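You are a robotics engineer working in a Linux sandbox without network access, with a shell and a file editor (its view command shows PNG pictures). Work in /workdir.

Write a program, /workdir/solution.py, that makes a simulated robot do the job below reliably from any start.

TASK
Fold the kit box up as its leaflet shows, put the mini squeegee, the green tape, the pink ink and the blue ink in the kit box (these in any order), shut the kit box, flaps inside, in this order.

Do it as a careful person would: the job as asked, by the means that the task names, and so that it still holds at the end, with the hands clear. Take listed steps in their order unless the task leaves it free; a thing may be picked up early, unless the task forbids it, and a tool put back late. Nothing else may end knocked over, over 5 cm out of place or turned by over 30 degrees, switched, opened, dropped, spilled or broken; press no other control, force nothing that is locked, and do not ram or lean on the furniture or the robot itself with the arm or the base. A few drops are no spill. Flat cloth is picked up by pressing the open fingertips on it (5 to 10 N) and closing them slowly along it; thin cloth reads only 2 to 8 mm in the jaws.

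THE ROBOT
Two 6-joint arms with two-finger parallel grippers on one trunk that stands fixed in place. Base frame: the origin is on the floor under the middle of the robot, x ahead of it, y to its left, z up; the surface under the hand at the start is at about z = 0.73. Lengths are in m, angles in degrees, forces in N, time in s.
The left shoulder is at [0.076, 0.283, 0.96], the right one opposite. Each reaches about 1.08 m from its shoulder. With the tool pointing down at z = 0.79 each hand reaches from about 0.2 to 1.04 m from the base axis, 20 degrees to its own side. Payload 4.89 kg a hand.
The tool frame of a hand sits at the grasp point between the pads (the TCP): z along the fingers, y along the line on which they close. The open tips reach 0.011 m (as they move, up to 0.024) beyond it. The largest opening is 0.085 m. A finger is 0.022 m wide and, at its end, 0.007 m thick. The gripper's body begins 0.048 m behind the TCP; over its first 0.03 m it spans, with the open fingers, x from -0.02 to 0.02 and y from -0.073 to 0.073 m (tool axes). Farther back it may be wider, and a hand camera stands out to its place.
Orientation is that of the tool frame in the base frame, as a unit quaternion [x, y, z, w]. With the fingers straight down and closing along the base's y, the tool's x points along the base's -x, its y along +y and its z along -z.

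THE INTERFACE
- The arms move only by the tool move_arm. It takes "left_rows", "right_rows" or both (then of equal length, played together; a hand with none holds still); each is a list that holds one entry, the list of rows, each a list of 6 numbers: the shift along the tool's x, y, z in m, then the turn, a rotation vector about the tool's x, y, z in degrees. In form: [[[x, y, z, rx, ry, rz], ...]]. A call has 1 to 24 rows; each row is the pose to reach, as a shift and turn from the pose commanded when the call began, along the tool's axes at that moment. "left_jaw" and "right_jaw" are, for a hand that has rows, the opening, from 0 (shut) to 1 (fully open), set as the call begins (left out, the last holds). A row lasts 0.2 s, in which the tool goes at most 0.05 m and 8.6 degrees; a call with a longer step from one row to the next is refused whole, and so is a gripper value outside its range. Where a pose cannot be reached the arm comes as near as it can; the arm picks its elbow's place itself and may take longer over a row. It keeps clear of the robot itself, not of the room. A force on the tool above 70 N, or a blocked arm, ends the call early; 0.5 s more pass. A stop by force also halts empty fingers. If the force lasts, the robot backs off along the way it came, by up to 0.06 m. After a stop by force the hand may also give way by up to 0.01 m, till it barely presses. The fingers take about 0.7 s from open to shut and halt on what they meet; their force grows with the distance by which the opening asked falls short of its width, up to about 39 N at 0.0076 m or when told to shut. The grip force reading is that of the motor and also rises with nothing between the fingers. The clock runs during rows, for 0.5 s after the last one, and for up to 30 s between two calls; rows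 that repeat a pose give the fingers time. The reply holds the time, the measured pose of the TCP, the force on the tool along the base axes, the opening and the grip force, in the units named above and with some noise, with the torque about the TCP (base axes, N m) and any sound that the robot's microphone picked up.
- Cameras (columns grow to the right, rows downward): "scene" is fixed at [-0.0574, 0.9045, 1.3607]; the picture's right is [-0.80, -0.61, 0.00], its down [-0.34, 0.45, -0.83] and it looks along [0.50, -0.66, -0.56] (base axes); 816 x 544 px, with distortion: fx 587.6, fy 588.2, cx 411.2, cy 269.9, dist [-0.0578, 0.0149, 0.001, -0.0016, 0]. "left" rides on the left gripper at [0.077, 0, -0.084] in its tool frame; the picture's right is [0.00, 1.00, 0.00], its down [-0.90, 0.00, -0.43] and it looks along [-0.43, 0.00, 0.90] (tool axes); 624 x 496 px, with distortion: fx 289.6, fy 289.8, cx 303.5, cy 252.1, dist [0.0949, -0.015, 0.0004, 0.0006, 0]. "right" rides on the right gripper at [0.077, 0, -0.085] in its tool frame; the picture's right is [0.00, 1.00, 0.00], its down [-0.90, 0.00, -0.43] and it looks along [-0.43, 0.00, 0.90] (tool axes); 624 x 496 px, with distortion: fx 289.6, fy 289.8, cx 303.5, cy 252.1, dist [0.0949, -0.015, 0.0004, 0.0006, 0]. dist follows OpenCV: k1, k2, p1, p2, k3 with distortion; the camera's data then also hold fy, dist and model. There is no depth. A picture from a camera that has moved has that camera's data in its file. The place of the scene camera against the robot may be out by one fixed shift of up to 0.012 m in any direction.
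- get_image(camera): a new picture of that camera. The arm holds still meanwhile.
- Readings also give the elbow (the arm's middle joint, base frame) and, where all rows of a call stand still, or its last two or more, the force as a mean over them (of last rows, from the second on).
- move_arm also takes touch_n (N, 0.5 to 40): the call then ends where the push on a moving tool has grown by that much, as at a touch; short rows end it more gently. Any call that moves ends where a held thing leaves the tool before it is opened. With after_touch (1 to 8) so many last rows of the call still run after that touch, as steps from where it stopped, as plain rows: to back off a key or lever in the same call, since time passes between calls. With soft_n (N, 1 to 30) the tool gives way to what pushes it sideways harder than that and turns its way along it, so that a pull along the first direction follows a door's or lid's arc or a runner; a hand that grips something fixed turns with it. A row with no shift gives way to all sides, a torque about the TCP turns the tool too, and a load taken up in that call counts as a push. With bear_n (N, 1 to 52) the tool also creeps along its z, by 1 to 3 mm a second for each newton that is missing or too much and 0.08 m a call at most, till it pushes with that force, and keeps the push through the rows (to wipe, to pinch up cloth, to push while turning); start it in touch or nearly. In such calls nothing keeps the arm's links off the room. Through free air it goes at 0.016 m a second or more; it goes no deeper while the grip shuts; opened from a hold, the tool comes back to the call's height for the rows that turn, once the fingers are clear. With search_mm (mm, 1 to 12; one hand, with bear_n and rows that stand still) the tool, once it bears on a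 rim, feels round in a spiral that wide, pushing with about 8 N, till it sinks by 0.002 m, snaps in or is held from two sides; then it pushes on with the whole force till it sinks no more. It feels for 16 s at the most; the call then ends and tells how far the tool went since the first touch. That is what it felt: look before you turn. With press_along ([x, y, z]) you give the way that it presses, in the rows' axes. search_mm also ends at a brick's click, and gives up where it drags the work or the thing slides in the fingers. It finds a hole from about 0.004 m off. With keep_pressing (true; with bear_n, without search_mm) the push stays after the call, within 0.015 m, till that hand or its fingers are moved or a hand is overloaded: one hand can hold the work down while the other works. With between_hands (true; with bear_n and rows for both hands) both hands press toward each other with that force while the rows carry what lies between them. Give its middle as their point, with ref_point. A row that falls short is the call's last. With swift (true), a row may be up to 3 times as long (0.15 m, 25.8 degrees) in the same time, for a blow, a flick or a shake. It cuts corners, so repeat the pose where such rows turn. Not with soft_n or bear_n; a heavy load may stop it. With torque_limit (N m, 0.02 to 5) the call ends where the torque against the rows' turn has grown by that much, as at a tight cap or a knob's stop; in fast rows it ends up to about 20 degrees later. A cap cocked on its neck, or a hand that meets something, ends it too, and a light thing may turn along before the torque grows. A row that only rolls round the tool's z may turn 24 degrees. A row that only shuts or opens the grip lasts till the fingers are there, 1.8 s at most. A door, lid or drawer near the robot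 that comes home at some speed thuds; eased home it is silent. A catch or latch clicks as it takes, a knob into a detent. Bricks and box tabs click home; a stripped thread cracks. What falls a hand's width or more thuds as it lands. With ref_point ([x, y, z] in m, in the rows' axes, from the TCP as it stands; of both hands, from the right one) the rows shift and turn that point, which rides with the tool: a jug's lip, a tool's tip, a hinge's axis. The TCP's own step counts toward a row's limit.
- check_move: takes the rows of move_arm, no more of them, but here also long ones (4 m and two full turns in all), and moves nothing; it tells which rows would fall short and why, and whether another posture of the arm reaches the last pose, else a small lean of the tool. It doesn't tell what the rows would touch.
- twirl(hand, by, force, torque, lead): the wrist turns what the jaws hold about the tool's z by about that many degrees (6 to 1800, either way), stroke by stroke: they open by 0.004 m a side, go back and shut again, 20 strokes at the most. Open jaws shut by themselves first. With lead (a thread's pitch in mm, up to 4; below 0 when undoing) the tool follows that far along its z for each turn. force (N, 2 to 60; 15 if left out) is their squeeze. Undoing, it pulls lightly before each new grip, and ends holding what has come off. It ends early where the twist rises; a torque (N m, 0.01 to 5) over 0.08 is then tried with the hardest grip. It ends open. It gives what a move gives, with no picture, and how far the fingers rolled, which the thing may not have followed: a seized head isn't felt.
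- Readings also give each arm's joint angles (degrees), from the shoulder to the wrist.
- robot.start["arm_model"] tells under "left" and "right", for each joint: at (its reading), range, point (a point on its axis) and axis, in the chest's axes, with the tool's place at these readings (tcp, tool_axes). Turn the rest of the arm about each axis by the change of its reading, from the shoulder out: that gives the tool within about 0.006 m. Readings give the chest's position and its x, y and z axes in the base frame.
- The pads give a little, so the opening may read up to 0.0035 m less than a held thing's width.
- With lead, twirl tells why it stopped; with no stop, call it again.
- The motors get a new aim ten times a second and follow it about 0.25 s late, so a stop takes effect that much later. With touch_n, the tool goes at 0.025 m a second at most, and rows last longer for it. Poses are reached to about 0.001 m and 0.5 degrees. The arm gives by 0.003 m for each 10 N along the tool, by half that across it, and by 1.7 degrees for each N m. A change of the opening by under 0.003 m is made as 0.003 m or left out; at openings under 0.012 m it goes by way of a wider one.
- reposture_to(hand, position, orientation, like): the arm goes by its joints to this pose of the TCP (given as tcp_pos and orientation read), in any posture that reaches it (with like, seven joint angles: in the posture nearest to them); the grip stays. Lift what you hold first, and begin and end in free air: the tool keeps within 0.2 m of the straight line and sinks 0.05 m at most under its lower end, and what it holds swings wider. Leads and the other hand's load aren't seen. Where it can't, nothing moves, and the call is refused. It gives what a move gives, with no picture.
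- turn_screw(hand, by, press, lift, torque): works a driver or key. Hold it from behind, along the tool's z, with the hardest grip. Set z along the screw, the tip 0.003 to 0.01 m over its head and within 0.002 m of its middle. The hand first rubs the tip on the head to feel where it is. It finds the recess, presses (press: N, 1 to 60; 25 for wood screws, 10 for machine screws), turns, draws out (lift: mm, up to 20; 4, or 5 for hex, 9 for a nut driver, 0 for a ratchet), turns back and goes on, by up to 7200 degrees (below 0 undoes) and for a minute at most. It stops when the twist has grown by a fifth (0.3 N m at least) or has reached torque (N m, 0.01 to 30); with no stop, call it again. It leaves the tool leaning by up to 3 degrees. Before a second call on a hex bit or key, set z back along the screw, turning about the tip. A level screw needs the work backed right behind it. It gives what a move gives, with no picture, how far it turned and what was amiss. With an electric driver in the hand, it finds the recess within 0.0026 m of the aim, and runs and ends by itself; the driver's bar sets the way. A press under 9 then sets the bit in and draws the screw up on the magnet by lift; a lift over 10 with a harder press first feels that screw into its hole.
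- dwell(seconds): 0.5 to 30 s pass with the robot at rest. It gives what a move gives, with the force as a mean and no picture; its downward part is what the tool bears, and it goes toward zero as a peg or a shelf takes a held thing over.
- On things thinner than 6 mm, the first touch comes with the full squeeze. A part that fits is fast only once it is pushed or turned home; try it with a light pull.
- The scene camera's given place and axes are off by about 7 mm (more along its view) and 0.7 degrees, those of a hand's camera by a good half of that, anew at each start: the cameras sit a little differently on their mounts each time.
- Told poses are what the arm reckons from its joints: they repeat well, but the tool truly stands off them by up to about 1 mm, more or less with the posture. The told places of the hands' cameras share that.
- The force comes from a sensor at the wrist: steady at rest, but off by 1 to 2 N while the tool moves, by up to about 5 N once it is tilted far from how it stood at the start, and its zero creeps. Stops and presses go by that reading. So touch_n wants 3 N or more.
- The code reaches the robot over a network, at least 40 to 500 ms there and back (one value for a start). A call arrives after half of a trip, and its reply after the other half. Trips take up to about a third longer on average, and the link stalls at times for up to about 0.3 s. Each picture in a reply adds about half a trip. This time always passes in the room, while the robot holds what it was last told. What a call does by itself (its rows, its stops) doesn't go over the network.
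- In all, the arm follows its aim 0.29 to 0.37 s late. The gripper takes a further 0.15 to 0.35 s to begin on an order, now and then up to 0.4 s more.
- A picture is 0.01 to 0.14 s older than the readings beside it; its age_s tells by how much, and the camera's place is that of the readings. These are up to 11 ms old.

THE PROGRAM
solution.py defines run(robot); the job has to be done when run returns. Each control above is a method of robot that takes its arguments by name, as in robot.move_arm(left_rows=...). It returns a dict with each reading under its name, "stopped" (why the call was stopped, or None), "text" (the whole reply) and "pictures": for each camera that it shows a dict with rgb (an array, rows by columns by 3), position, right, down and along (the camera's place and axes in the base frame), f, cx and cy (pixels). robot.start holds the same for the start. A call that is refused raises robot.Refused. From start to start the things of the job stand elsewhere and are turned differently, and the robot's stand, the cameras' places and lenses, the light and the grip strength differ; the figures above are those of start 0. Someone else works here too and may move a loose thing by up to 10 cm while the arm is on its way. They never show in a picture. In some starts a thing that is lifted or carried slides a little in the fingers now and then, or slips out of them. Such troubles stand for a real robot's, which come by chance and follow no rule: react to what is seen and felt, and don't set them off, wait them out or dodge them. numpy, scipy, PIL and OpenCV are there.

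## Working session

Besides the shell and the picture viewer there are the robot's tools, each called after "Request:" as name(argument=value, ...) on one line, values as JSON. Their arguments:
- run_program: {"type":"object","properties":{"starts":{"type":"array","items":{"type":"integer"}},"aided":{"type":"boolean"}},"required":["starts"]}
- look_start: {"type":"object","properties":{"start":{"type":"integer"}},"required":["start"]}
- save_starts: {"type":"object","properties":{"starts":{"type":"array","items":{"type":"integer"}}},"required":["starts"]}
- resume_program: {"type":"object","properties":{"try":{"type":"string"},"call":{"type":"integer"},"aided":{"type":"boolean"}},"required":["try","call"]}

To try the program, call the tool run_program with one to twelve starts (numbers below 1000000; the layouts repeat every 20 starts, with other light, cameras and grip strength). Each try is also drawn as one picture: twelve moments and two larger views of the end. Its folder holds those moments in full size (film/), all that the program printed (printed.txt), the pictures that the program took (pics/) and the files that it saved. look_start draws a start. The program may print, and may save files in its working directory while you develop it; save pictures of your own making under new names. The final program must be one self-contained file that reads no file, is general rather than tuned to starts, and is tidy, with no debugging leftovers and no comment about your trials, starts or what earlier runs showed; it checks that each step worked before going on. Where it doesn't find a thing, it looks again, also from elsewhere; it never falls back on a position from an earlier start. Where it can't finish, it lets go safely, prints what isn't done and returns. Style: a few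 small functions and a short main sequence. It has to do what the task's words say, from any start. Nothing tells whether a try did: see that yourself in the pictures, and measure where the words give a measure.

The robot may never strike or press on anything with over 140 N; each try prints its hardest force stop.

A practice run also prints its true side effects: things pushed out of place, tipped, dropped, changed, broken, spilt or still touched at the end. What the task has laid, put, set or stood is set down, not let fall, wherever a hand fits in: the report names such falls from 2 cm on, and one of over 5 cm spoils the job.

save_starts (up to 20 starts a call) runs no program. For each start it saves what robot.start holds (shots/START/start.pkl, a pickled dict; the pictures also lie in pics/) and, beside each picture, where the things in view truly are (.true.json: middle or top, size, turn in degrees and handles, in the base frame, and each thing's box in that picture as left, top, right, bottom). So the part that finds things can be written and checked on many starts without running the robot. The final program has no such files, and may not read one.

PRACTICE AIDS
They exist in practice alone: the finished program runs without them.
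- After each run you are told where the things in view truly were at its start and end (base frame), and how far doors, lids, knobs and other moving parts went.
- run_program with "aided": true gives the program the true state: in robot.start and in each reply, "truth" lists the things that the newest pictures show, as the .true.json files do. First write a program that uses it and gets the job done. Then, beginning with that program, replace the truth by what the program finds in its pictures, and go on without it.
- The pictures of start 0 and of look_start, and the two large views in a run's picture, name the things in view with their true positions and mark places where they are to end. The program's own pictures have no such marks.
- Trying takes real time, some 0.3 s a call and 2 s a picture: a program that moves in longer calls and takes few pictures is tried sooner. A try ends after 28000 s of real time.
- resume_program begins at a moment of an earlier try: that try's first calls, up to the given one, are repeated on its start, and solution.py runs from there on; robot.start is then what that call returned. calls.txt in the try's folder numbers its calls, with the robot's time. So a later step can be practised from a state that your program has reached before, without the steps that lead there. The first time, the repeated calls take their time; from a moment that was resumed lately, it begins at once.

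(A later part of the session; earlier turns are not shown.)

Request:
resume_program(try="063_start31", call=127, aided=true)

```text
start 31: the program ran to its end; ended at 412 s after 60 calls; force stops 0; side effects: kit is still touched; picture: runs/065_start31/film.png
truly, at the start (base frame, m): kit box middle [0.406, 0.263, 0.731], turned 4.0 degrees; mini squeegee middle [0.719, -0.035, 0.739], turned 51.0 degrees; kit box inside top [0.406, 0.264, 0.733], turned 4.0 degrees; green tape middle [0.631, -0.198, 0.739], turned -104.0 degrees; pink ink middle [0.58, 0.028, 0.744], turned 151.0 degrees; blue ink middle [0.483, -0.091, 0.744], turned 44.0 degrees; kit box right side middle [0.516, 0.27, 0.731], turned to 0.0 degrees (shut 90.0, open 0.0); letter i block middle [0.605, -0.3, 0.742], turned -110.0 degrees; kit box right back ear middle [0.509, 0.385, 0.731], turned to 0.0 degrees (shut 90.0, open 0.0); kit box right front ear middle [0.524, 0.153, 0.731], turned to -0.0 degrees (shut 90.0, open 0.0); box leaflet middle [0.764, 0.336, 0.863], turned -93.0 degrees; kit box back wall middle [0.399, 0.378, 0.731], turned to -0.0 degrees (shut 90.0, open 0.0); letter p block middle [0.495, -0.305, 0.742], turned -78.0 degrees; kit box front wall middle [0.413, 0.147, 0.731], turned to -0.0 degrees (shut 90.0, open 0.0); kit box wall top middle [0.415, 0.12, 0.731], turned to -0.0 degrees (shut 90.0, open 0.0); kit box right lid wing middle [0.492, 0.498, 0.731], turned to 0.0 degrees (shut 90.0, open 0.0)
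truly, at the end (base frame, m): kit box middle [0.399, 0.16, 0.731], turned 1.0 degrees; mini squeegee middle [0.719, -0.035, 0.739], turned 51.0 degrees; kit box inside top [0.399, 0.161, 0.733], turned 1.0 degrees; green tape middle [0.631, -0.198, 0.739], turned -104.0 degrees; pink ink middle [0.599, 0.035, 0.744], turned 152.0 degrees; blue ink middle [0.425, -0.162, 0.744], turned 50.0 degrees; kit box left side middle [0.312, 0.158, 0.756], turned to 89.4 degrees (shut 90.0, open 0.0); kit box right side middle [0.486, 0.161, 0.756], turned to 89.4 degrees (shut 90.0, open 0.0); kit box inner wall middle [0.4, 0.075, 0.756], turned to 89.3 degrees (shut 90.0, open 0.0); kit box wall top middle [0.4, 0.071, 0.78], turned to 89.8 degrees (shut 90.0, open 0.0); kit box front wall middle [0.4, 0.068, 0.756], turned to 89.4 degrees (shut 90.0, open 0.0); kit box back wall middle [0.397, 0.275, 0.731], turned to 0.1 degrees (shut 90.0, open 0.0); kit box left front ear middle [0.343, 0.07, 0.756], turned to 89.6 degrees (shut 90.0, open 0.0); kit box right front ear middle [0.458, 0.072, 0.756], turned to 89.6 degrees (shut 90.0, open 0.0); kit box left back ear middle [0.31, 0.274, 0.755], turned to -0.7 degrees (shut 90.0, open 0.0); kit box right back ear middle [0.485, 0.276, 0.755], turned to -0.7 degrees (shut 90.0, open 0.0)
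truly, parts that move: kit box right side turns from 90 (shut) to 0 (open) degrees: 0 at the start, 0 to 140.2 on the way, 89.4 at the end; kit box right back ear turns from 90 (shut) to 0 (open) degrees: 0 at the start, -11.8 to 0.1 on the way, -0.7 at the end; kit box right front ear turns from 90 (shut) to 0 (open) degrees: -0 at the start, -11.8 to 158.4 on the way, 89.6 at the end; kit box back wall turns from 90 (shut) to 0 (open) degrees: -0 at the start, -1.9 to 0.3 on the way, 0.1 at the end; kit box front wall turns from 90 (shut) to 0 (open) degrees: -0 at the start, -0.1 to 91.5 on the way, 89.4 at the end; kit box wall top turns from 90 (shut) to 0 (open) degrees: -0 at the start, -0 to 91.9 on the way, 89.8 at the end; kit box right lid wing turns from 90 (shut) to 0 (open) degrees: 0 at the start, 0 to 0.1 on the way, 0.1 at the end; kit box lid turns from 90 (shut) to 0 (open) degrees: 0 at the start, 0 to 0 on the way, 0 at the end
   [   0.2 -146.9   99.1] [-0.8 -0.3  0.6] LS77 RS76 LFE91 RFE92 FW51 WT1 IW82 [396. 162.]
   [  -0.2 -160.2  199.4] [-1.  -0.2  0.9] LS89 RS89 LFE90 RFE90 FW89 WT90 IW89 [399. 160.]
#187 end F56 [397,160,1.0] err(-2.0,0.5) LS89 RS89 LFE90 RFE90 FW89 WT90 IW89
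```

```bash
cd /workdir/runs; head -24 $(ls -d 0* | tail -1)/full.txt | sed 's/L\[.*w4[0-9] R/R/'
```

```text
128 pry_up R*[ 0.6 -208.5 90.4] F[0 0 1] w0
129 feel_table R*[ 0.4 -209.4 4.8] F[-1 0 2] w0
130 feel_table R*[ 0. -209.5 -0.1] F[-5 -2 12] w0
131 pry_up R*[ -0.2 -203.2 0.5] F[-1 -15 6] w0
132 pry_up R*[ 0. -188.8 35.4] F[-2 -15 10] w0
133 crease_front R*[ -0.2 -122.5 19.1] F[-1 -2 2] w0
134 wait L[-1.1 -1.1 5.9] F[-1 2 43] w44
135 crease_front R*[ -0. -174.1 69.3] F[-1 0 1] w0
136 pry_up R*[ 0.1 -164.6 89.9] F[-1 0 0] w0
137 feel_table R*[ -0.4 -164.1 4.7] F[-1 0 2] w0
138 feel_table R*[ 0.2 -163.8 -0.3] F[-3 -2 11] w0
139 pry_up R*[ -0.2 -158.  0.2] F[ 0 -18 4] w0
140 pry_up R*[ 0.2 -140. 39.9] F[-3 -15 10] w0
141 fold_panel R*[ -0.5 -164.  1.9] F[-1 0 1] w0
142 fold_panel R*[ -0.3 -126.7 38.6] F[0 -2 0] w0
143 fold_panel R*[ -0.3 -102.8 45.6] F[-1 -4 0] w0
144 wait L[-0.9 -0.5 5.5] F[-1 2 43] w45
145 fold_panel R*[ 0.2 -146.9 99.1] F[-1 0 1] w0
147 roll_front R*[-29.9 -129. 97.3] F[3 -1 1] w85
148 roll_front R*[-30.4 -99.4 55.8] F[2 0 2] w85
149 roll_front R*[-30.5 -52.7 60. ] F[3 -3 2] w85
150 roll_front R*[-30.2 -59.2 59.3] F[1 -2 2] w75
151 roll_front R*[-30.7 -65.6 58.1] F[3 -1 0] w64
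152 roll_front R*[-30.3 -71.3 56.5] F[4 -1 1] w52
```

```bash
cd /workdir/dev; ls; wc -l src/*; cat build.sh; cat src/a_base.py
```

```text
build.sh
dims.py
layouts.py
lib0.py
lib1.py
lib2.py
lib3.py
mosaic.py
res.py
run_dbg.py
src
t1.py
t2.py
t3.py
t4.py
util.py
vt.py
  222 src/a_base.py
   89 src/b_see.py
  190 src/c_find.py
  205 src/d_fold.py
   55 src/dev_aided.py
  211 src/e_move.py
  175 src/f_main.py
   19 src/run_dbg.py
 1166 total
#!/bin/sh
cd /workdir/dev/src; cat a_base.py b_see.py c_find.py d_fold.py e_move.py $(ls f_main.py 2>/dev/null) "$@" > /workdir/solution.py; python3 -c "import ast;exec(open('/workdir/solution.py').read())"
"""Fold the kit box, put the four things in and shut it.

Lengths are in mm and angles in degrees. The box frame has its origin on the table under
the middle of the box floor, y toward the lid and z up.
"""
import re
from collections import namedtuple

import cv2
import numpy as np
from scipy.optimize import least_squares
from scipy.spatial.transform import Rotation

HANDS = ('left', 'right')
UP = np.array([0., 0., 1.])
TIP = 23.7                      # how far the shut fingertips reach beyond the TCP
HALF = 11.                      # half the width of a finger
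CAMERA = (77., 0., -85.)        # place of a hand's camera, in the tool's axes
TABLE_Z = 730.                  # height of the table top
CARD = 3.                       # thickness of the card
SIDE_X, END_Y = 86.5, 91.7      # creases round the box floor
RIM = 51.1                      # height of the rolled front wall
FRONT_SPOT = (385., 160.)       # where both arms have room to fold the walls
LID_SPOT = (395., 20.)          # where both arms have room to work on the lid


class Failed(Exception):
    """A step did not work."""


# ---------------------------------------------------------------- geometry

def vec(*values):
    return np.array(values, float)


def sin(angle):
    return np.sin(np.radians(angle))


def cos(angle):
    return np.cos(np.radians(angle))


def turned(axis, angle):
    return Rotation.from_rotvec(np.multiply(axis, angle), degrees=True).as_matrix()


def tool(heading, lean_x=0., lean_y=0.):
    """Fingers down and the camera toward heading, then the wrist leant toward +x and +y."""
    upright = turned(UP, heading) @ np.diag([1., -1., -1.])
    return turned(vec(-lean_y, lean_x, 0), 1.) @ upright


def finger_reach(opening):
    """How far the fingertips reach beyond the TCP at this opening."""
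    return np.interp(opening, [0, 21, 42, 64, 85], [TIP, 24, 22, 18, 11])


class Frame:
    """A place and a turn on the table."""

    def __init__(self, x, y, yaw=0.):
        self.origin, self.yaw, self.axes = vec(x, y, TABLE_Z), yaw, turned(UP, yaw)

    def toward(self, other, share):
        x, y, _ = self.origin + share * (other.origin - self.origin)
        return Frame(x, y, self.yaw + share * (other.yaw - self.yaw))

    def near(self, other, distance, angle=360.):
        return np.linalg.norm(self.origin - other.origin) < distance and abs(self.yaw - other.yaw) < angle

    def to_base(self, points):
        return np.asarray(points, float) @ self.axes.T + self.origin

    def to_local(self, points):
        return (np.asarray(points, float) - self.origin) @ self.axes

    def pose(self, point, axes, spot=(0, 0, TIP)):
        """The TCP pose that puts a spot of the hand (tool axes) at a point of this frame."""
        return self.to_base(point - axes @ np.asarray(spot, float)), self.axes @ axes


TABLE = Frame(0, 0)


# ---------------------------------------------------------------- the arms

def split(start, poses, counts):
    """The poses in between, with the given number of steps for each leg."""
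    steps = []
    for (p0, r0), (p1, r1), count in zip([start] + poses, poses, counts):
        twist = Rotation.from_matrix(r0.T @ r1).as_rotvec(degrees=True)
        steps += [(p0 + (p1 - p0) * k / count, r0 @ turned(twist, k / count))
                  for k in range(1, count + 1)]
    return steps


def the_safe_way_round(start, poses):
    """The same path, with a pose added halfway where the wrist might turn toward its stop."""
    path = [start]
    for pose in poses:
        headings = [np.degrees(np.arctan2(axes[1, 0], axes[0, 0])) % 360 for _, axes in (path[-1], pose)]
        if np.ptp(headings) > 140:
            path.append(((path[-1][0] + pose[0]) / 2, tool(np.mean(headings))))
        path.append(pose)
    return path[1:]


def gap(one, other):
    """Distance and angle between two poses."""
    return (np.linalg.norm(one[0] - other[0]),
            np.degrees(Rotation.from_matrix(one[1].T @ other[1]).magnitude()))


def row(start, pose):
    shift = start[1].T @ (pose[0] - start[0]) / 1000
    twist = Rotation.from_matrix(start[1].T @ pose[1]).as_rotvec(degrees=True)
    return [float(value) for value in (*shift, *twist)]


class Rig:
    """The robot, moved by poses in the base frame."""

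    def __init__(self, robot):
        self.robot, self.reading, self.clicks = robot, robot.start, 0
        self.aim = {hand: self.pose(hand) for hand in HANDS}
        self.mount, self.white = {hand: np.zeros(6) for hand in HANDS}, {}
        self.box, self.laden = None, False

    def pose(self, hand):
        return (1000 * vec(*self.reading[hand + '_tcp_pos']),
                Rotation.from_quat(self.reading[hand + '_orientation']).as_matrix())

    def spot(self, hand, spot=(0, 0, TIP)):
        position, axes = self.pose(hand)
        return position + axes @ np.asarray(spot, float)

    def force(self, hand):
        return vec(*self.reading[hand + '_wrist_force'])

    def opening(self, hand):
        return 1000 * self.reading[hand + '_grip_width']

    def wait(self, seconds):
        self.reading = self.robot.dwell(seconds=seconds)

    def play(self, steps, options):
        """One call of the arms. Returns how many of the steps are done."""
        rows = {hand + '_rows': [[row(self.aim[hand], pose) for pose in poses]]
                for hand, poses in steps.items()}
        self.reading = self.robot.move_arm(**rows, **options)
        text = self.reading['text']
        self.clicks += sum(heard.count('click') for heard in re.findall('heard:.*', text))
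        cut_short = self.reading['stopped'] or 'out of reach' in text
        for hand, poses in steps.items():
            self.aim[hand] = self.pose(hand) if cut_short else poses[-1]
            if 'bear_n' in options and not cut_short:
                position, axes = poses[-1]
                self.aim[hand] = vec(*position[:2], self.pose(hand)[0][2]), axes
        if 'out of reach' in text:
            raise Failed('a hand cannot reach its place')
        stop = re.search(r'stopped in row (\d+)', text)
        return int(stop.group(1)) - 1 if stop else len(poses)

    def move_both(self, paths, step=45., turn=8., laden=False, **options):
        """Follow the paths. Returns whether a touch, or the loss of a load, ended them."""
        for _ in range(40):
            legs = [[gap(*leg) for leg in zip([self.aim[hand]] + poses, poses)]
                    for hand, poses in paths.items()]
            counts = np.ceil((np.array(legs) / (step, turn)).max(axis=(0, 2)) + 1e-6).astype(int)
            paths = {hand: split(self.aim[hand], poses, counts) for hand, poses in paths.items()}
            done = self.play({hand: poses[:24] for hand, poses in paths.items()}, options)
            why = self.reading['stopped']
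            if why and 'left the tool' not in why:
                if 'touch_n' in options and 'limit' not in why:
                    return True
                raise Failed('a hand was stopped: ' + why)
            if why and laden:
                return True
            if done >= counts.sum():
                return False
            paths = {hand: poses[done:] for hand, poses in paths.items()}
        raise Failed('a move keeps being stopped')

    def move(self, hand, poses, opening=None, **options):
        if opening is not None:
            options[hand + '_jaw'] = opening / 85
        return self.move_both({hand: list(poses)}, **options)

    def travel(self, hand, poses, opening=None):
        """A move that ends at rest in free air, where the aim is matched to the reading."""
        self.move(hand, the_safe_way_round(self.aim[hand], poses) + [poses[-1]] * 2, opening)
        self.aim[hand] = self.pose(hand)

    def reaches(self, hand, poses):
        rows = {hand + '_rows': [[row(self.aim[hand], pose) for pose in poses]]}
        return 'every row is in reach' in self.robot.check_move(**rows)['text']

    def grip(self, hand, opening):
        self.move(hand, [self.aim[hand]] * 4, opening)

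    def press(self, hand, force, poses=None, **options):
        """Bear straight down, and go on doing so until this hand moves again."""
        down = [float(value) for value in self.aim[hand][1].T @ -UP]
        self.move(hand, poses or [self.aim[hand]] * 3, bear_n=force, keep_pressing=True,
                  press_along=down, **options)

    def feel_table(self, hand, pose):
        """Come down to a pose that should just touch the table. Returns how much higher that is."""
        position, axes = pose
        self.move(hand, [(position + height * UP, axes) for height in (15, 5, 5)])
        free = self.pose(hand)[0][2]
        self.move(hand, [(position - 3.5 * UP, axes)] * 2, step=3)
        return self.pose(hand)[0][2] - free + 5

    def rise(self, hand, height, opening=None):
        """Go straight up until the fingertips are that high over the table."""
        position, axes = self.aim[hand]
        lift = max(0., TABLE_Z + height - self.spot(hand)[2])
        self.travel(hand, [(position + lift * UP, axes)], opening)
```

```bash
cd /workdir/dev; cat src/b_see.py src/c_find.py
```

```text
# ---------------------------------------------------------------- pictures

CELL = 2.                       # size of a cell in a map of the table
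MAP_X, MAP_Y = np.meshgrid(np.arange(150., 810., CELL), np.arange(-520., 740., CELL), indexing='ij')


def map_cells(points):
    """Columns and rows in the map, of points in the base frame."""
    return (np.asarray(points)[..., 1::-1] - (MAP_Y[0, 0], MAP_X[0, 0])) / CELL


def draw(shapes, margin=0.):
    """A map of polygons in the base frame, grown by a margin."""
    mask = np.zeros(MAP_X.shape, np.uint8)
    for shape in shapes:
        cv2.fillPoly(mask, [np.int32(map_cells(shape) * 16)], 1, shift=4)
    return room(mask) <= margin


def room(mask):
    """How far each cell of a map is from the mask."""
    return CELL * cv2.distanceTransform(np.uint8(mask == 0), cv2.DIST_L2, 5)


def read_map(values, points):
    columns, rows = np.int32(np.round(map_cells(points))).T
    return values[np.clip(rows, 0, values.shape[0] - 1), np.clip(columns, 0, values.shape[1] - 1)]


class Picture:
    """A picture of a hand camera. A mount is a shift and a turn of the camera, in its own axes."""

    def __init__(self, data, mount, white):
        self.position = 1000 * vec(*data['position'])
        self.axes = np.array([data['right'], data['down'], data['along']], float)
        self.focal, self.centre = vec(data['f'], data['fy']), vec(data['cx'], data['cy'])
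        self.lens, self.mount = data['dist'], mount
        self.rgb = np.asarray(data['rgb'], np.float32) / np.float32(white)

    def eye(self):
        return self.position + self.mount[:3] @ self.axes

    def project(self, points):
        seen = (points - self.eye()) @ self.axes.T @ turned(self.mount[3:], 1.)
        depth = np.maximum(seen[..., 2], 1.)
        x, y = np.clip(seen[..., 0] / depth, -2, 2), np.clip(seen[..., 1] / depth, -2, 2)
        k1, k2, p1, p2, k3 = self.lens
        rr = x * x + y * y
        spread = np.minimum(rr, 2.5)
        gain = 1 + spread * (k1 + spread * (k2 + spread * k3))
        return self.centre + self.focal * np.stack([x * gain + 2 * p1 * x * y + p2 * (rr + 2 * x * x),
                                                    y * gain + 2 * p2 * x * y + p1 * (rr + 2 * y * y)], -1)

    def at(self, points):
        """The colours in front of a grid of points; black outside the picture."""
        return cv2.remap(self.rgb, np.float32(self.project(points)), None, cv2.INTER_LINEAR)

    def from_above(self, height=0.):
        """A map of the colours, true to scale at that height over the table."""
        return self.at(np.stack([MAP_X, MAP_Y, np.full_like(MAP_X, TABLE_Z + height)], -1))


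def tint(rgb):
    """How much browner than the table a colour is: about 0.18 for card."""
    return (rgb[..., 0] - rgb[..., 2]) / (rgb[..., 0] + rgb[..., 2] + .05)


def brown(rgb):
    """Red less blue: about 0.35 for card in the light, and near 0 for the table, floor or hand."""
    return rgb[..., 0] - rgb[..., 2]


def table_colour(data):
    """The colour of the table in a picture that shows much of it."""
    rgb = np.float32(data['rgb'][:300]).reshape(-1, 3)
    rgb = rgb[rgb.max(1) > .6 * np.median(rgb.max(1))]
    tints = tint(rgb)
    return np.median(rgb[np.abs(tints - np.percentile(tints, 25)) < .03], 0)


def look(rig, hand, poses):
    """Take a picture, with the jaws open, at the end of this path."""
    rig.travel(hand, poses, opening=85)
    data = rig.robot.get_image(camera=hand)['pictures'][hand]
    if hand not in rig.white:
        rig.white[hand] = table_colour(data)
    return Picture(data, rig.mount[hand], rig.white[hand])


# ---------------------------------------------------------------- finding the box

def mirrored(half):
    half = np.array([(x, y, 0) for x, y in half], float)
    return np.vstack([half, half[::-1] * (-1, 1, 1)])


BLANK = mirrored(((81, -194), (84, -148.5), (123, -148.5), (133, -128), (135, -88), (135, 88),
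                  (133, 123.5), (123, 143.5), (84, 146), (104, 157), (116, 172), (122, 190),
                  (122, 291), (82, 306), (77, 312.5), (66, 352.8)))
TRAY = mirrored(((89, -93), (89, 90)))
# Straight stretches of the outline on the side x > 0: start, end and height.
FRONT_EDGES = (((0, -193), (26, -193), CARD), ((32, -195.8), (62, -195.8), CARD),
               ((81.2, -189), (83.7, -153), CARD))
SIDE_EDGES = (((93, -148.6), (119, -148.6), CARD), ((133, -124), (133, -94), CARD),
              ((134.8, -84), (134.8, 84), CARD), ((133, 94), (133, 120), CARD))
LID_EDGES = (((122, 195), (122, 287), CARD), ((118, 292.5), (87, 304.5), CARD),
             ((75.8, 317), (67.2, 348.5), CARD), ((62, 352.8), (0, 352.8), CARD))
BLANK_EDGES = FRONT_EDGES + SIDE_EDGES + LID_EDGES
WALL_EDGES = (((0, -93.4), (78, -93.4), 50.5), ((88, -80), (88, 80), 50))


def match_shape(pictures, shape, height):
    """Where a shape best fits the card in the pictures, or None."""
    maps = [picture.from_above(height)[::2, ::2] for picture in pictures]
    card = np.clip(sum(np.clip((tint(rgb) - .1) * 20, -1, 1) * (rgb.max(-1) > .4) for rgb in maps), -1, 1)
    half = int(np.abs(shape).max() / (2 * CELL)) + 15
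    card = cv2.copyMakeBorder(np.float32(card), *[half] * 4, cv2.BORDER_CONSTANT)
    best, found = .5, None
    for yaw in range(-44, 45, 2):
        corners = (shape @ turned(UP, yaw).T)[:, 1::-1] / (2 * CELL) + half
        inside = cv2.fillPoly(np.zeros((2 * half + 1,) * 2, np.float32), [np.int32(corners * 16)], 1, shift=4)
        template = 2 * inside - cv2.dilate(inside, np.ones((11, 11)))
        scores = cv2.matchTemplate(card, template, cv2.TM_CCORR) / np.abs(template).sum()
        peak = np.unravel_index(scores.argmax(), scores.shape)
        if scores[peak] > best:
            best, found = scores[peak], Frame(MAP_X[::2, ::2][peak], MAP_Y[::2, ::2][peak], yaw)
    return found


def edge_points(edges, spacing=6.):
    """Points on top of the edges and of their mirror images, and the way out of the card there."""
    points, normals = [], []
    for start, end, height in edges:
        along = vec(*end) - start
        length = np.linalg.norm(along)
        for point in np.linspace(start, end, int(length / spacing) + 1):
            for side in (1, -1):
                points.append((side * point[0], point[1], height))
                normals.append((side * along[1] / length, -along[0] / length, 0))
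    return np.array(points), np.array(normals)


def find_edges(picture, box, points, normals, search):
    """Where the card ends near each point. Returns the points found, their normals and pixels."""
    facing = ((box.to_local(picture.eye()) - points) * normals).sum(1) > 0
    points = np.where(facing[:, None], points * (1, 1, .06), points)
    offsets = np.arange(-search - 6, search + 4.01, .25)
    lines = points[:, None] + offsets[:, None] * normals[:, None]
    colours = np.mean([picture.at(box.to_base(lines + aside * np.cross(UP, normals)[:, None]))
                       for aside in range(-3, 4)], 0)
    profile = brown(colours)
    inner, outer = profile[:, :12].mean(1), profile[:, -6:].mean(1)
    card = profile > (outer + np.where(points[:, 2] > CARD, .3, .5) * (inner - outer))[:, None]
    ends = offsets[-1] + .125 - .25 * card[:, ::-1].argmax(1)
    good = ((inner > .12) & (outer < .4 * inner) & (outer > -.1) & (np.abs(ends) < search + 1)
            & (colours[:, -6:].max(-1).min(1) > .3))
    pixels = picture.project(box.to_base(points + ends[:, None] * normals))
    return points[good], normals[good], pixels[good]


def misfit(picture, box, points, normals, pixels):
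    """By how many pixels each edge lies beside the place where it should be."""
    here = picture.project(box.to_base(points))
    along = picture.project(box.to_base(points + np.cross(UP, normals))) - here
    return ((pixels - here) * along[:, ::-1] * (-1, 1)).sum(1) / (np.linalg.norm(along, axis=1) + 1e-9)


def fit_edges(pictures, box, edges, calibrate=False):
    """The box, fitted to these edges, or None. Can fit the mount of the camera as well."""
    points, normals = edge_points(edges)
    mount, splay = pictures[0].mount, 0.

    def residuals(values):
        if calibrate:
            mount[:] = values[4:]
        errors = [misfit(picture, Frame(*values[:3]), p + values[3] * n * (1, 0, 0) * (p[:, 2:] > CARD), n, pixels)
                  for picture, (p, n, pixels) in zip(pictures, found)]
        return np.concatenate(errors + [values[3:] / (4, 4, 4, 4, .5, .5, .5)[:len(values) - 3]])

    for search in (12, 6, 4, 4):
        found = [find_edges(picture, box, points, normals, search) for picture in pictures]
        if (np.abs(np.vstack([edge[1] for edge in found])[:, :2]) > .8).sum(0).min() < 4:
            return None
        start = np.r_[box.origin[:2], box.yaw, splay, mount if calibrate else []]
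        values = least_squares(residuals, start, loss='soft_l1', f_scale=.4).x
        box, splay = Frame(*values[:3]), values[3]
    return box if np.median(np.abs(residuals(values))) < 1 else None


def shows_card(picture, box, start, end):
    """Whether card is seen along this line of the box frame."""
    colours = picture.at(box.to_base(np.linspace(start, end, 20))[None])[0]
    colours = colours[colours.max(1) > .25]
    return len(colours) < 4 or np.mean((tint(colours) > .11) & (brown(colours) > .12)) > .3


# ---------------------------------------------------------------- finding the things

# Hue and least saturation of the coloured part, its size, its height and the depth of its side;
# then the size of the whole thing, the height of the fingertips on it and its place in the box.
Thing = namedtuple('Thing', 'hue saturation patch height side size grip place')
THINGS = {
    'green tape': Thing(140, .2, (52, 52), 19, 10, (52, 52), 5, (-24, 48)),
    'pink ink': Thing(330, .2, (50, 50), 28, 10, (50, 50), 16, (40, 48)),
    'mini squeegee': Thing(22, .62, (80, 18), 12, 0, (80, 50), 4, (24, -24)),
    'blue ink': Thing(222, .25, (50, 50), 28, 10, (50, 50), 16, (-40, -25)),
}


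def is_round(thing):
    return thing.size[0] == thing.size[1]


def footprint(thing, frame, height=0.):
    length, width = thing.size
    if is_round(thing):
        return frame.to_base([(width / 2 * cos(a), width / 2 * sin(a), height) for a in range(0, 360, 20)])
    return frame.to_base(mirrored(((length / 2, -width / 2), (length / 2, width / 2))) + height * UP)


def find_thing(picture, thing):
    """Where the thing lies, by the patch of its colour that has the right size, or None."""
    rgb = picture.from_above(thing.height)
    hue, saturation, value = cv2.split(cv2.cvtColor(rgb, cv2.COLOR_RGB2HSV))
    mask = ((np.abs((hue - thing.hue + 180) % 360 - 180) < 22) & (saturation > thing.saturation)
            & (saturation * value > .2))
    mask = cv2.morphologyEx(np.uint8(mask), cv2.MORPH_CLOSE if is_round(thing) else cv2.MORPH_OPEN, np.ones((3, 3)))
    best, found = 12., None
    for contour in cv2.findContours(mask, cv2.RETR_EXTERNAL, cv2.CHAIN_APPROX_NONE)[0]:
        corners = cv2.boxPoints(cv2.minAreaRect(contour))[:, ::-1] * CELL + (MAP_X[0, 0], MAP_Y[0, 0])
        across, along = sorted(np.diff(corners[:3], axis=0), key=np.linalg.norm)
        error = np.abs(np.linalg.norm([along, across], axis=1) + CELL - thing.patch).max()
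        if error < best:
            eye, middle = picture.eye(), corners.mean(0)
            middle += (middle - eye[:2]) * thing.side / 2 / (eye[2] - TABLE_Z)
            best, found = error, Frame(*middle, np.degrees(np.arctan2(along[1], along[0])))
    return found if found is None or is_round(thing) else with_handle(picture, thing, found)


def with_handle(picture, thing, blade):
    """The whole squeegee, from its blade: the wooden handle lies on one side of it."""
    def wood(side):
        points = [[(x, side * y, 18) for x in range(-35, 36, 5)] for y in range(13, 40, 3)]
        return np.minimum(brown(picture.at(blade.to_base(points))), .4).mean()

    shift = max((1, -1), key=wood) * (thing.size[1] - thing.patch[1]) / 2
    return Frame(*blade.to_base((0, shift, 0))[:2], blade.yaw)


def open_table(picture, known, box):
    """Map of the plain table round the box, counting the known things in with it."""
    rgb = cv2.blur(picture.from_above(), (2, 2))
    light = rgb.mean(-1)
    rough = cv2.morphologyEx(light, cv2.MORPH_GRADIENT, np.ones((3, 3)))
    plain = known | (np.ptp(rgb, axis=-1) < .15 * light) & (light > .5) & (rough < .13 * light)
    _, labels, stats, _ = cv2.connectedComponentsWithStats(np.uint8(~plain))
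    specks = stats[:, [cv2.CC_STAT_WIDTH, cv2.CC_STAT_HEIGHT]].max(1) * CELL < 22
    labels = cv2.connectedComponents(np.uint8(room(~plain & ~specks[labels]) > 9))[1]
    return room(labels == read_map(labels, box.origin)) <= 9


class Survey:
    """What lies where on the table."""

    def __init__(self, pictures, box):
        self.things, known = {}, [box.to_base(BLANK)]
        for name, thing in THINGS.items():
            seen = [(picture, frame) for picture in pictures if (frame := find_thing(picture, thing))]
            if seen:
                self.things[name] = min(seen, key=lambda s: np.linalg.norm(s[0].eye() - s[1].origin))[1]
                known.append(footprint(thing, self.things[name]))
        self.clutter = ~np.any([open_table(picture, draw(known, 14), box) for picture in pictures], 0)
        self.tall = (room(room(~self.clutter) > 45) < 50) & (MAP_X > 500)
        self.clutter |= draw([box.to_base(TRAY)], 16) & ~draw([box.to_base(TRAY * .92)])

    def obstacles(self, but):
        return self.clutter | draw([footprint(THINGS[name], frame) for name, frame in self.things.items() if name != but])
```

```bash
cd /workdir/dev; cat src/d_fold.py src/e_move.py
```

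```text
# ---------------------------------------------------------------- folding

def hold_down(rig, hand, box, y, lean):
    """Pin the card to the table with both fingertips, the wrist leaning out of the way."""
    axes, spot = tool(90, 0, lean), (HALF * np.sign(lean), 0, 22)
    rig.travel(hand, [box.pose((0, y, 110), axes, spot)], opening=42)
    rig.move(hand, [box.pose((0, y, 9), axes, spot)])
    rig.press(hand, 45)
    if abs(box.to_local(rig.spot(hand, spot))[2] - CARD) > 5:
        raise Failed('the card is not where it was to be held')


def edge_finger(box, crease, outward, axes):
    """Poses of the finger's leading edge, by distance out from a crease and by height."""
    crease, outward = vec(*crease, 0), vec(*outward, 0)
    spot = (-HALF * np.sign(axes[:, 0] @ outward), 0, TIP)
    lean = np.degrees(np.arcsin(abs(axes[2, 1])))
    corner = 3 * sin(lean) + 4 * (1 - cos(lean))
    return lambda out, up: box.pose(crease + out * outward + (up + corner) * UP, axes, spot)


def pry_up(rig, hand, at, width, push):
    """Push on the edge of a flat panel and carry it upward by friction. Returns the table's level."""
    rig.travel(hand, [at(width + 5, 90)], opening=0)
    low = rig.feel_table(hand, at(width + 5, 0)) + .3
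    rig.move(hand, [at(width + 5, low)] * 2 + [at(width - push, low)] * 2, step=3)
    rig.move(hand, [at(width * cos(a) - push, low + (width - 3) * sin(a)) for a in range(4, 45, 4)])
    return low


def fold_panel(rig, hand, at, width, angle, push=9.):
    """Pry a flat panel up, take it lower down and hold it at an angle until the crease has set."""
    low = pry_up(rig, hand, at, width, push) + 1.5
    rig.move(hand, [at(width + 5, 30), at(width + 5, 8), at(width + 5, low)])
    reach = .79 * width
    rig.move(hand, [at((width - 5) * cos(a) - 2, max(low, width * sin(a) - 10)) for a in range(10, 61, 5)])
    arc = [at(reach * cos(a) + 1.5 * sin(a), 1.5 + reach * sin(a) - 1.5 * cos(a))
           for a in (40, 55, *range(70, angle, 10), angle)]
    rig.move(hand, arc[2:])
    rig.wait(5)
    rig.move(hand, arc[-2::-1] + [at(reach, 100)])


def fold_side(rig, box, side):
    axes = tool(180, 0, -20)
    rig.travel('right', [box.pose((100 * side, -130, 110), axes)])
    fold_panel(rig, 'right', edge_finger(box, (SIDE_X * side, -5), (side, 0), axes), 48.5, 150)
    rig.move('right', [box.pose((100 * side, -130, 110), axes)])


def fold_wing(rig, box, side):
    axes = tool(180, 0, -22)
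    rig.travel('right', [box.pose((100 * side, 80, 100), axes)])
    fold_panel(rig, 'right', edge_finger(box, (82 * side, 215), (side, 0), axes), 40, 165)
    rig.move('right', [box.pose((100 * side, 80, 100), axes)])


def fold_flap(rig, box):
    """The flap is only bent square: left springy, it is what keeps the lid shut."""
    fold_panel(rig, 'left', edge_finger(box, (0, 312.5), (0, 1), tool(90)), 40, 100)


def fold_ear(rig, box, side, end, wall_angle):
    """Sweep an ear round its upright crease, well past square."""
    normal, flat = vec(side * sin(wall_angle), 0, 0), vec(0, end, 0)
    crease = vec(side * (SIDE_X + 12 * cos(wall_angle)), end * 88.2, 0)

    def at(angle, height=12, clear=11.5):
        along = flat * cos(angle) - normal * sin(angle)
        outside = normal * cos(angle) + flat * sin(angle)
        return box.pose(crease + 38 * along + clear * outside + height * UP, tool(180, 0, -10))

    rig.travel('right', [at(0, 92, 30)], opening=0)
    rig.move('right', [at(0, 12, 30)] + [at(a) for a in (*range(0, 155, 15), 155)])
    rig.wait(4)
    rig.move('right', [at(145), at(135), at(135, 92)])


def crease_front(rig, box):
    """Crease the inner wall far over, then the front wall square."""
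    at = edge_finger(box, (0, -143), (0, -1), tool(270))
    pry_up(rig, 'right', at, 50, 6)
    rig.move('right', [at(*p) for p in ((20, 38), (12, 38), (5, 36), (-5, 33), (-15, 29),
                                        (-25, 23), (-32, 19))], step=6)
    rig.wait(4)
    rig.move('right', [at(0, 40), at(20, 70)])
    fold_panel(rig, 'right', edge_finger(box, (0, -END_Y), (0, -1), tool(270)), 56.4, 92, push=7)


def straddle(box, y, z, opening, lean=0.):
    """The right hand astride the front wall, by the place of its outer fingertip."""
    middle = (-30, y + opening / 2 * cos(lean), z + opening / 2 * sin(lean))
    return box.pose(middle, tool(180, 0, -lean), (0, 0, finger_reach(opening)))


def roll_front(rig, box):
    """One finger stands the front wall up while the other turns the inner wall over the ears."""
    rig.travel('right', [straddle(box, -200, 110, 85), straddle(box, -170, 80, 85, 40)], opening=85)
    rig.move('right', [straddle(box, -140, 38, 85, 40)])
    rig.move('right', [straddle(box, -93, 42, 85, 40)], step=8)
    for opening in (74, 63, 52, 42, 32):
        rig.move('right', [straddle(box, -93, 42, opening, 40)], opening)
    for z, lean in ((42, 25), (40, 10), (36, 0), (28, 0), (20, 0), (12, 0)):
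        rig.move('right', [straddle(box, -93, z, 32, lean)], step=4, turn=4)
    for opening in (24, 18, 13, 9):
        rig.move('right', [straddle(box, -93, 12, opening)] * 2, opening)
    rig.grip('right', 0)


def seat_tabs(rig, box):
    """While the right hand squeezes the roll, the left pushes its tabs down into their slots."""
    axes = tool(90, 22, 0)
    rig.rise('left', 110)
    rig.travel('left', [box.pose((62, 0, 100), axes), box.pose((62, -86, 70), axes)], opening=0)
    for z in range(52, 24, -3):
        rig.move('left', [box.pose((62, -86, z), axes)] * 2, step=4)
        if rig.force('left')[2] > 53:
            break
    for opening in (11, 0):
        rig.grip('right', opening)
    rig.move('left', [box.pose((62, -86, 75), axes), box.pose((62, 40, 120), axes)])


# ---------------------------------------------------------------- the lid

def rim_pose(box, lean, z=RIM):
    """The right fingertip on top of the front wall, overhanging its inner face."""
    return box.pose((0, -END_Y, z), tool(270, 0, -lean), (5.5, 0, TIP))


def hold_rim(rig, box):
    rig.travel('right', [rim_pose(box, 35, 110)], opening=0)
    rig.move('right', [rim_pose(box, 35, RIM + 5)])
    rig.press('right', 25)


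def rock_on_rim(rig, box, lean):
    spot, axes = vec(5.5, 0, TIP), rim_pose(box, lean)[1]
    position, now = rig.aim['right']
    rig.press('right', 25, [(position + (now - axes) @ spot, axes)], turn=4)


def lid_finger(box, y, z, lean=0.):
    return box.pose((0, y, z), tool(90, 0, lean), (-HALF, 0, TIP))


def behind_lid(box, angles):
    """The left finger under the far edge of the lid, as lid and back wall rise together."""
    return [box.pose((0, END_Y + 222 * cos(a), 222 * sin(a)), tool(90, 0, np.clip(55 - a, 0, 35)),
                     (-HALF, 0, TIP - 25)) for a in angles]


def get_behind_lid(rig, box, angle):
    position, axes = behind_lid(box, [angle])[0]
    position = position + box.axes @ (0, 45, 0)
    rig.travel('left', [(vec(*position[:2], TABLE_Z + 260), tool(90)), (position, axes)], opening=0)


def on_lid(box, angle, reach=120.):
    """The left finger on the outside of the lid; angle is 90 upright and 180 shut."""
    return lid_finger(box, END_Y + reach * cos(angle) + 1.5 * sin(angle),
                      49.4 + reach * sin(angle) - 1.5 * cos(angle), np.clip((angle - 110) / 2, 0, 20))


def lift_lid(rig, box):
    """Take the far wing and lift the lid off the table, so that a finger gets behind it."""
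    def at(angle, above=0.):
        along, across, up = (vec(0, cos(angle + a), sin(angle + a)) for a in (0, 90, 65))
        return box.pose(vec(82, END_Y, 1.5) + 151 * along + 12 * across + above * up, tool(90, 0, 25 - angle))

    hold_rim(rig, box)
    rig.travel('left', [at(0, 80)], opening=42)
    rig.move('left', [at(0)])
    rig.grip('left', 0)
    rig.move('left', [at(a) for a in range(5, 56, 5)])
    rig.wait(3)
    rig.move('left', [at(a) for a in (45, 35, 28)])
    rig.grip('left', 42)
    rig.move('left', [at(28, 80), lid_finger(box, 300, 240), lid_finger(box, 360, 220)])


def raise_back_wall(rig, box):
    hold_rim(rig, box)
    get_behind_lid(rig, box, 12)
    rig.move('left', behind_lid(box, (12, 16, 20, 25, 30, 35, 40, 50, 60, 70, 80, 90, 96)), step=25)
    rig.wait(4)
    rig.move('left', behind_lid(box, (80, 70, 60, 50, 40, 30)) + [lid_finger(box, 350, 120)])


def shut_lid(rig, box):
    """The left finger brings the lid down; the right one holds the box and steers the flap in."""
    hold_rim(rig, box)
    get_behind_lid(rig, box, 20)
    rig.move('left', behind_lid(box, (20, 30, 40, 50, 60, 70, 80, 90, 96)))
    rig.move('left', [on_lid(box, 105, 149), on_lid(box, 112, 135)]
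             + [on_lid(box, a) for a in (120, 130, 140, 150, 155)], step=15)
    rock_on_rim(rig, box, 22)
    rock_on_rim(rig, box, 12)
    rig.move('left', [on_lid(box, a) for a in (160, 164, 168, 171)], step=4)
    rock_on_rim(rig, box, 30)
    rig.move('left', [on_lid(box, a) for a in (175, 178)], step=4)
    rig.wait(3)
    rig.rise('left', 150)



# ---------------------------------------------------------------- looking round

SURVEY_VIEWS = [TABLE.pose(eye, tool(180), CAMERA) for eye in ((320, -170, 545), (330, 200, 500))]
CLOSE_VIEWS = [TABLE.pose(eye, tool(heading), CAMERA) for eye, heading in
               (((375, 275, 325), 135), ((400, 45, 385), 270), ((435, 120, 355), 330))]
OTHER_VIEWS = [TABLE.pose(eye, tool(225), CAMERA) for eye in ((480, -200, 450), (400, 50, 450))]


def stand_aside(rig):
    """Both hands up, and the left one out of the right camera's way."""
    for hand in HANDS:
        rig.rise(hand, 280)
    rig.travel('left', [TABLE.pose((500, 520, 310), tool(180))])


def look_round(rig, views):
    return [look(rig, 'right', [view]) for view in views]


def find_box(rig, shape, edges, pictures, calibrate=False):
    """Find the box anew in these pictures, or else in more of them."""
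    for views in ([], OTHER_VIEWS, SURVEY_VIEWS):
        pictures = pictures * (views is not SURVEY_VIEWS) + look_round(rig, views)
        rough = match_shape(pictures, shape, edges[0][2])
        box = rough and fit_edges(pictures, rough, edges, calibrate)
        if box:
            rig.box = box
            return
    raise Failed('the kit box is not to be seen')


def survey_table(rig, pictures):
    """A survey from these pictures, and from more of them while a thing is missing."""
    for views in ([], OTHER_VIEWS[:1], OTHER_VIEWS[1:], CLOSE_VIEWS[1:2]):
        pictures = pictures + look_round(rig, views)
        survey = Survey(pictures, rig.box)
        if len(survey.things) == len(THINGS):
            break
    return survey


def is_inside(box, frame):
    return np.abs(box.to_local(frame.origin)[:2]).max() < SIDE_X


# ---------------------------------------------------------------- moving the things

def grasp(thing, frame, height=0.):
    """The right hand on a thing whose underside is at that height; the camera is toward its x."""
    return frame.pose((0, 0, thing.grip + height), tool(0), (0, 0, finger_reach(thing.size[1])))


def grasps(survey, name, frame):
    """Ways to have the hand on a thing there, each with a score for its room; the best first."""
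    thing = THINGS[name]
    low, tall = room(survey.obstacles(name)), room(survey.tall)
    fingers = [(x, side * (thing.size[1] / 2 + y), 0) for side in (1, -1) for x in (-HALF, 0, HALF) for y in (8, 15)]
    body = mirrored(((0, -73), (20, -73), (20, 73), (0, 73))).tolist() + [(-55, -35, 0), (-55, 35, 0), (100, 0, 0)]
    headings = range(135, 316, 15) if is_round(thing) else [h for h in frame.yaw % 180 + vec(0, 180) if 95 < h < 340]
    ways = [Frame(*frame.origin[:2], heading) for heading in headings]
    return sorted(((min(read_map(low, way.to_base(fingers)).min(), 12) / 12
                    + min(read_map(tall, way.to_base(body)).min(), 30) / 15
                    - abs(way.yaw - 240) / 1000, way) for way in ways), key=lambda way: -way[0])


def in_reach(rig, name, ways):
    for _, way in ways:
        if rig.reaches('right', [grasp(THINGS[name], way, height) for height in (170, 60, 0)]):
            return way
    return None


def on_near_side(pose):
    """The same pose drawn back from the far side of the table, where tall things stand."""
    return np.minimum(pose[0], (480, np.inf, np.inf)), pose[1]


def pick_up(rig, survey, name):
    """Look at the thing from close by and take it. Returns whether it is in the hand."""
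    thing, frame = THINGS[name], survey.things[name]
    for _ in range(4):
        way = in_reach(rig, name, grasps(survey, name, frame))
        if way is None:
            raise Failed(f'the {name} is out of reach')
        above = grasp(thing, way, 170)
        frame = find_thing(look(rig, 'right', [on_near_side(above), above]), thing)
        if frame is None:
            return False
        twist = 0 if is_round(thing) else (frame.yaw - way.yaw + 90) % 180 - 90
        if frame.near(way, 12) and abs(twist) < 12:
            break
    else:
        return False
    way, width = Frame(*frame.origin[:2], way.yaw + twist), thing.size[1]
    floor, clear = (CARD, RIM + 12) if is_inside(rig.box, way) else (0, 36)
    rig.move('right', [grasp(thing, way, clear - thing.grip)], opening=width + 16)
    if not rig.move('right', [grasp(thing, way, floor)], step=8, touch_n=6):
        rig.grip('right', width - 9)
        rig.laden = abs(rig.opening('right') - width) < 5
        if rig.laden:
            return True
        rig.grip('right', width + 16)
    rig.rise('right', 110)
    return False


def set_down(rig, name, place, floor, height):
    """Carry the thing over at that height and lower it until it stands on the floor there."""
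    thing = THINGS[name]
    position, axes = rig.aim['right']
    lifted, above = (vec(*position[:2], grasp(thing, place, height)[0][2]), axes), grasp(thing, place, height)
    path = [lifted, on_near_side(lifted), on_near_side(above), above]
    if not rig.move('right', path, step=30, laden=True):
        rig.move('right', [grasp(thing, place, floor - 2)], step=8, touch_n=5, laden=True)
    rig.grip('right', thing.size[1] + 7)
    rig.laden = False
    rig.rise('right', 130)
    rig.move('right', [on_near_side(rig.aim['right'])])


def free_place(rig, survey, name, zone):
    """The nearest spot outside the zone where there is room for the thing and the hand."""
    thing, (x, y, _) = THINGS[name], survey.things[name].origin
    need = 55 if is_round(thing) else 62
    score = (np.minimum(room(survey.obstacles(name)), need) + np.minimum(room(survey.tall), 90) / 3
             - np.hypot(MAP_X - x, MAP_Y - y) / 25)
    radius = 30 if is_round(thing) else 50
    score[(room(zone) < radius) | (room(survey.obstacles(name)) < radius + 4) | (MAP_Y < -380)] = -np.inf
    while np.isfinite(score.max()):
        peak = np.unravel_index(score.argmax(), score.shape)
        ways = grasps(survey, name, Frame(MAP_X[peak], MAP_Y[peak], 90))
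        place = in_reach(rig, name, ways[:2])
        if place:
            return place
        score[np.hypot(MAP_X - MAP_X[peak], MAP_Y - MAP_Y[peak]) < 25] = -np.inf
    raise Failed(f'there is no room to put the {name} aside')


# ---------------------------------------------------------------- making room

NOOK = mirrored(((110, -182), (110, -140)))     # room for a finger at the front of the blank


def work_zone(box, goal, shapes):
    """Where these shapes pass as the box slides to the goal, and where the hands will work."""
    stages = [box.toward(goal, share) for share in np.linspace(0, 1, 15)]
    return (draw([stage.to_base(shape) for stage in stages for shape in shapes], 10)
            | draw([Frame(*LID_SPOT).to_base(mirrored(((175, -130), (175, 500))))]))


def cage(hand, box, slack, height):
    """The left jaws round a corner of the flap, the right finger in the opposite nook."""
    out = vec(cos(53), sin(53), 0)
    if hand == 'right':
        return box.pose(vec(-91, -159.6, height) - slack * out, tool(270))
    return box.pose(vec(66, 352.8, height) + (slack - 8) * out, tool(233), (0, 0, finger_reach(50)))


def slide_blank(rig, goal):
    """Take the blank loosely between both hands and slide it over the table."""
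    box, low = rig.box, {}

    def move(*stages, **options):
        return rig.move_both({hand: [cage(hand, frame, slack, low[hand]) for frame, slack in stages]
                              for hand in HANDS}, **options)

    for hand, opening in (('right', 0), ('left', 50)):
        rig.travel(hand, [cage(hand, box, 9, 290), cage(hand, box, 9, 60)], opening)
        low[hand] = rig.feel_table(hand, cage(hand, box, 9, 0)) + 1.1
    move((box, 9), (box, 9), (box, 1), step=3)
    if not move(*[(box.toward(goal, share), 1) for share in np.linspace(.1, 1, 10)], step=12, turn=2, touch_n=25):
        move((goal, 8), step=4)
    stand_aside(rig)


def slide_tray(rig, goal):
    """Take the box by its front wall and pull it over the table."""
    box = rig.box
    rig.travel('right', [straddle(box, -102, 110, 28), straddle(box, -102, 60, 28)], opening=28)
    rig.move('right', [straddle(box, -102, 32, 28)], step=8, touch_n=8)
    rig.grip('right', 0)
    if 3 < rig.opening('right') < 13:
        rig.move('right', [straddle(goal, -102, 32, 28)], step=15, turn=3)
    rig.grip('right', 24)
    stand_aside(rig)


def make_room(rig, goal, folded):
    """Put aside what is in the way, and slide the box to where both hands can work on it."""
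    shape, edges, slide = (TRAY, WALL_EDGES, slide_tray) if folded else (BLANK, BLANK_EDGES, slide_blank)
    stand_aside(rig)
    for _ in range(16):
        pictures = look_round(rig, SURVEY_VIEWS)
        find_box(rig, shape, edges, pictures)
        survey = survey_table(rig, pictures)
        zone = work_zone(rig.box, goal, [shape] if folded else [shape, NOOK])
        in_way = [name for name, frame in survey.things.items()
                  if (draw([footprint(THINGS[name], frame)]) & zone).any()
                  and not (folded and is_inside(rig.box, frame))]
        if in_way:
            name = max(in_way, key=lambda name: grasps(survey, name, survey.things[name])[0][0])
            place = free_place(rig, survey, name, zone)
            if pick_up(rig, survey, name):
                set_down(rig, name, place, 0, 38)
        elif rig.box.near(goal, 15, 3):
            return
        else:
            slide(rig, goal)
    raise Failed('no room could be made for the box')
```

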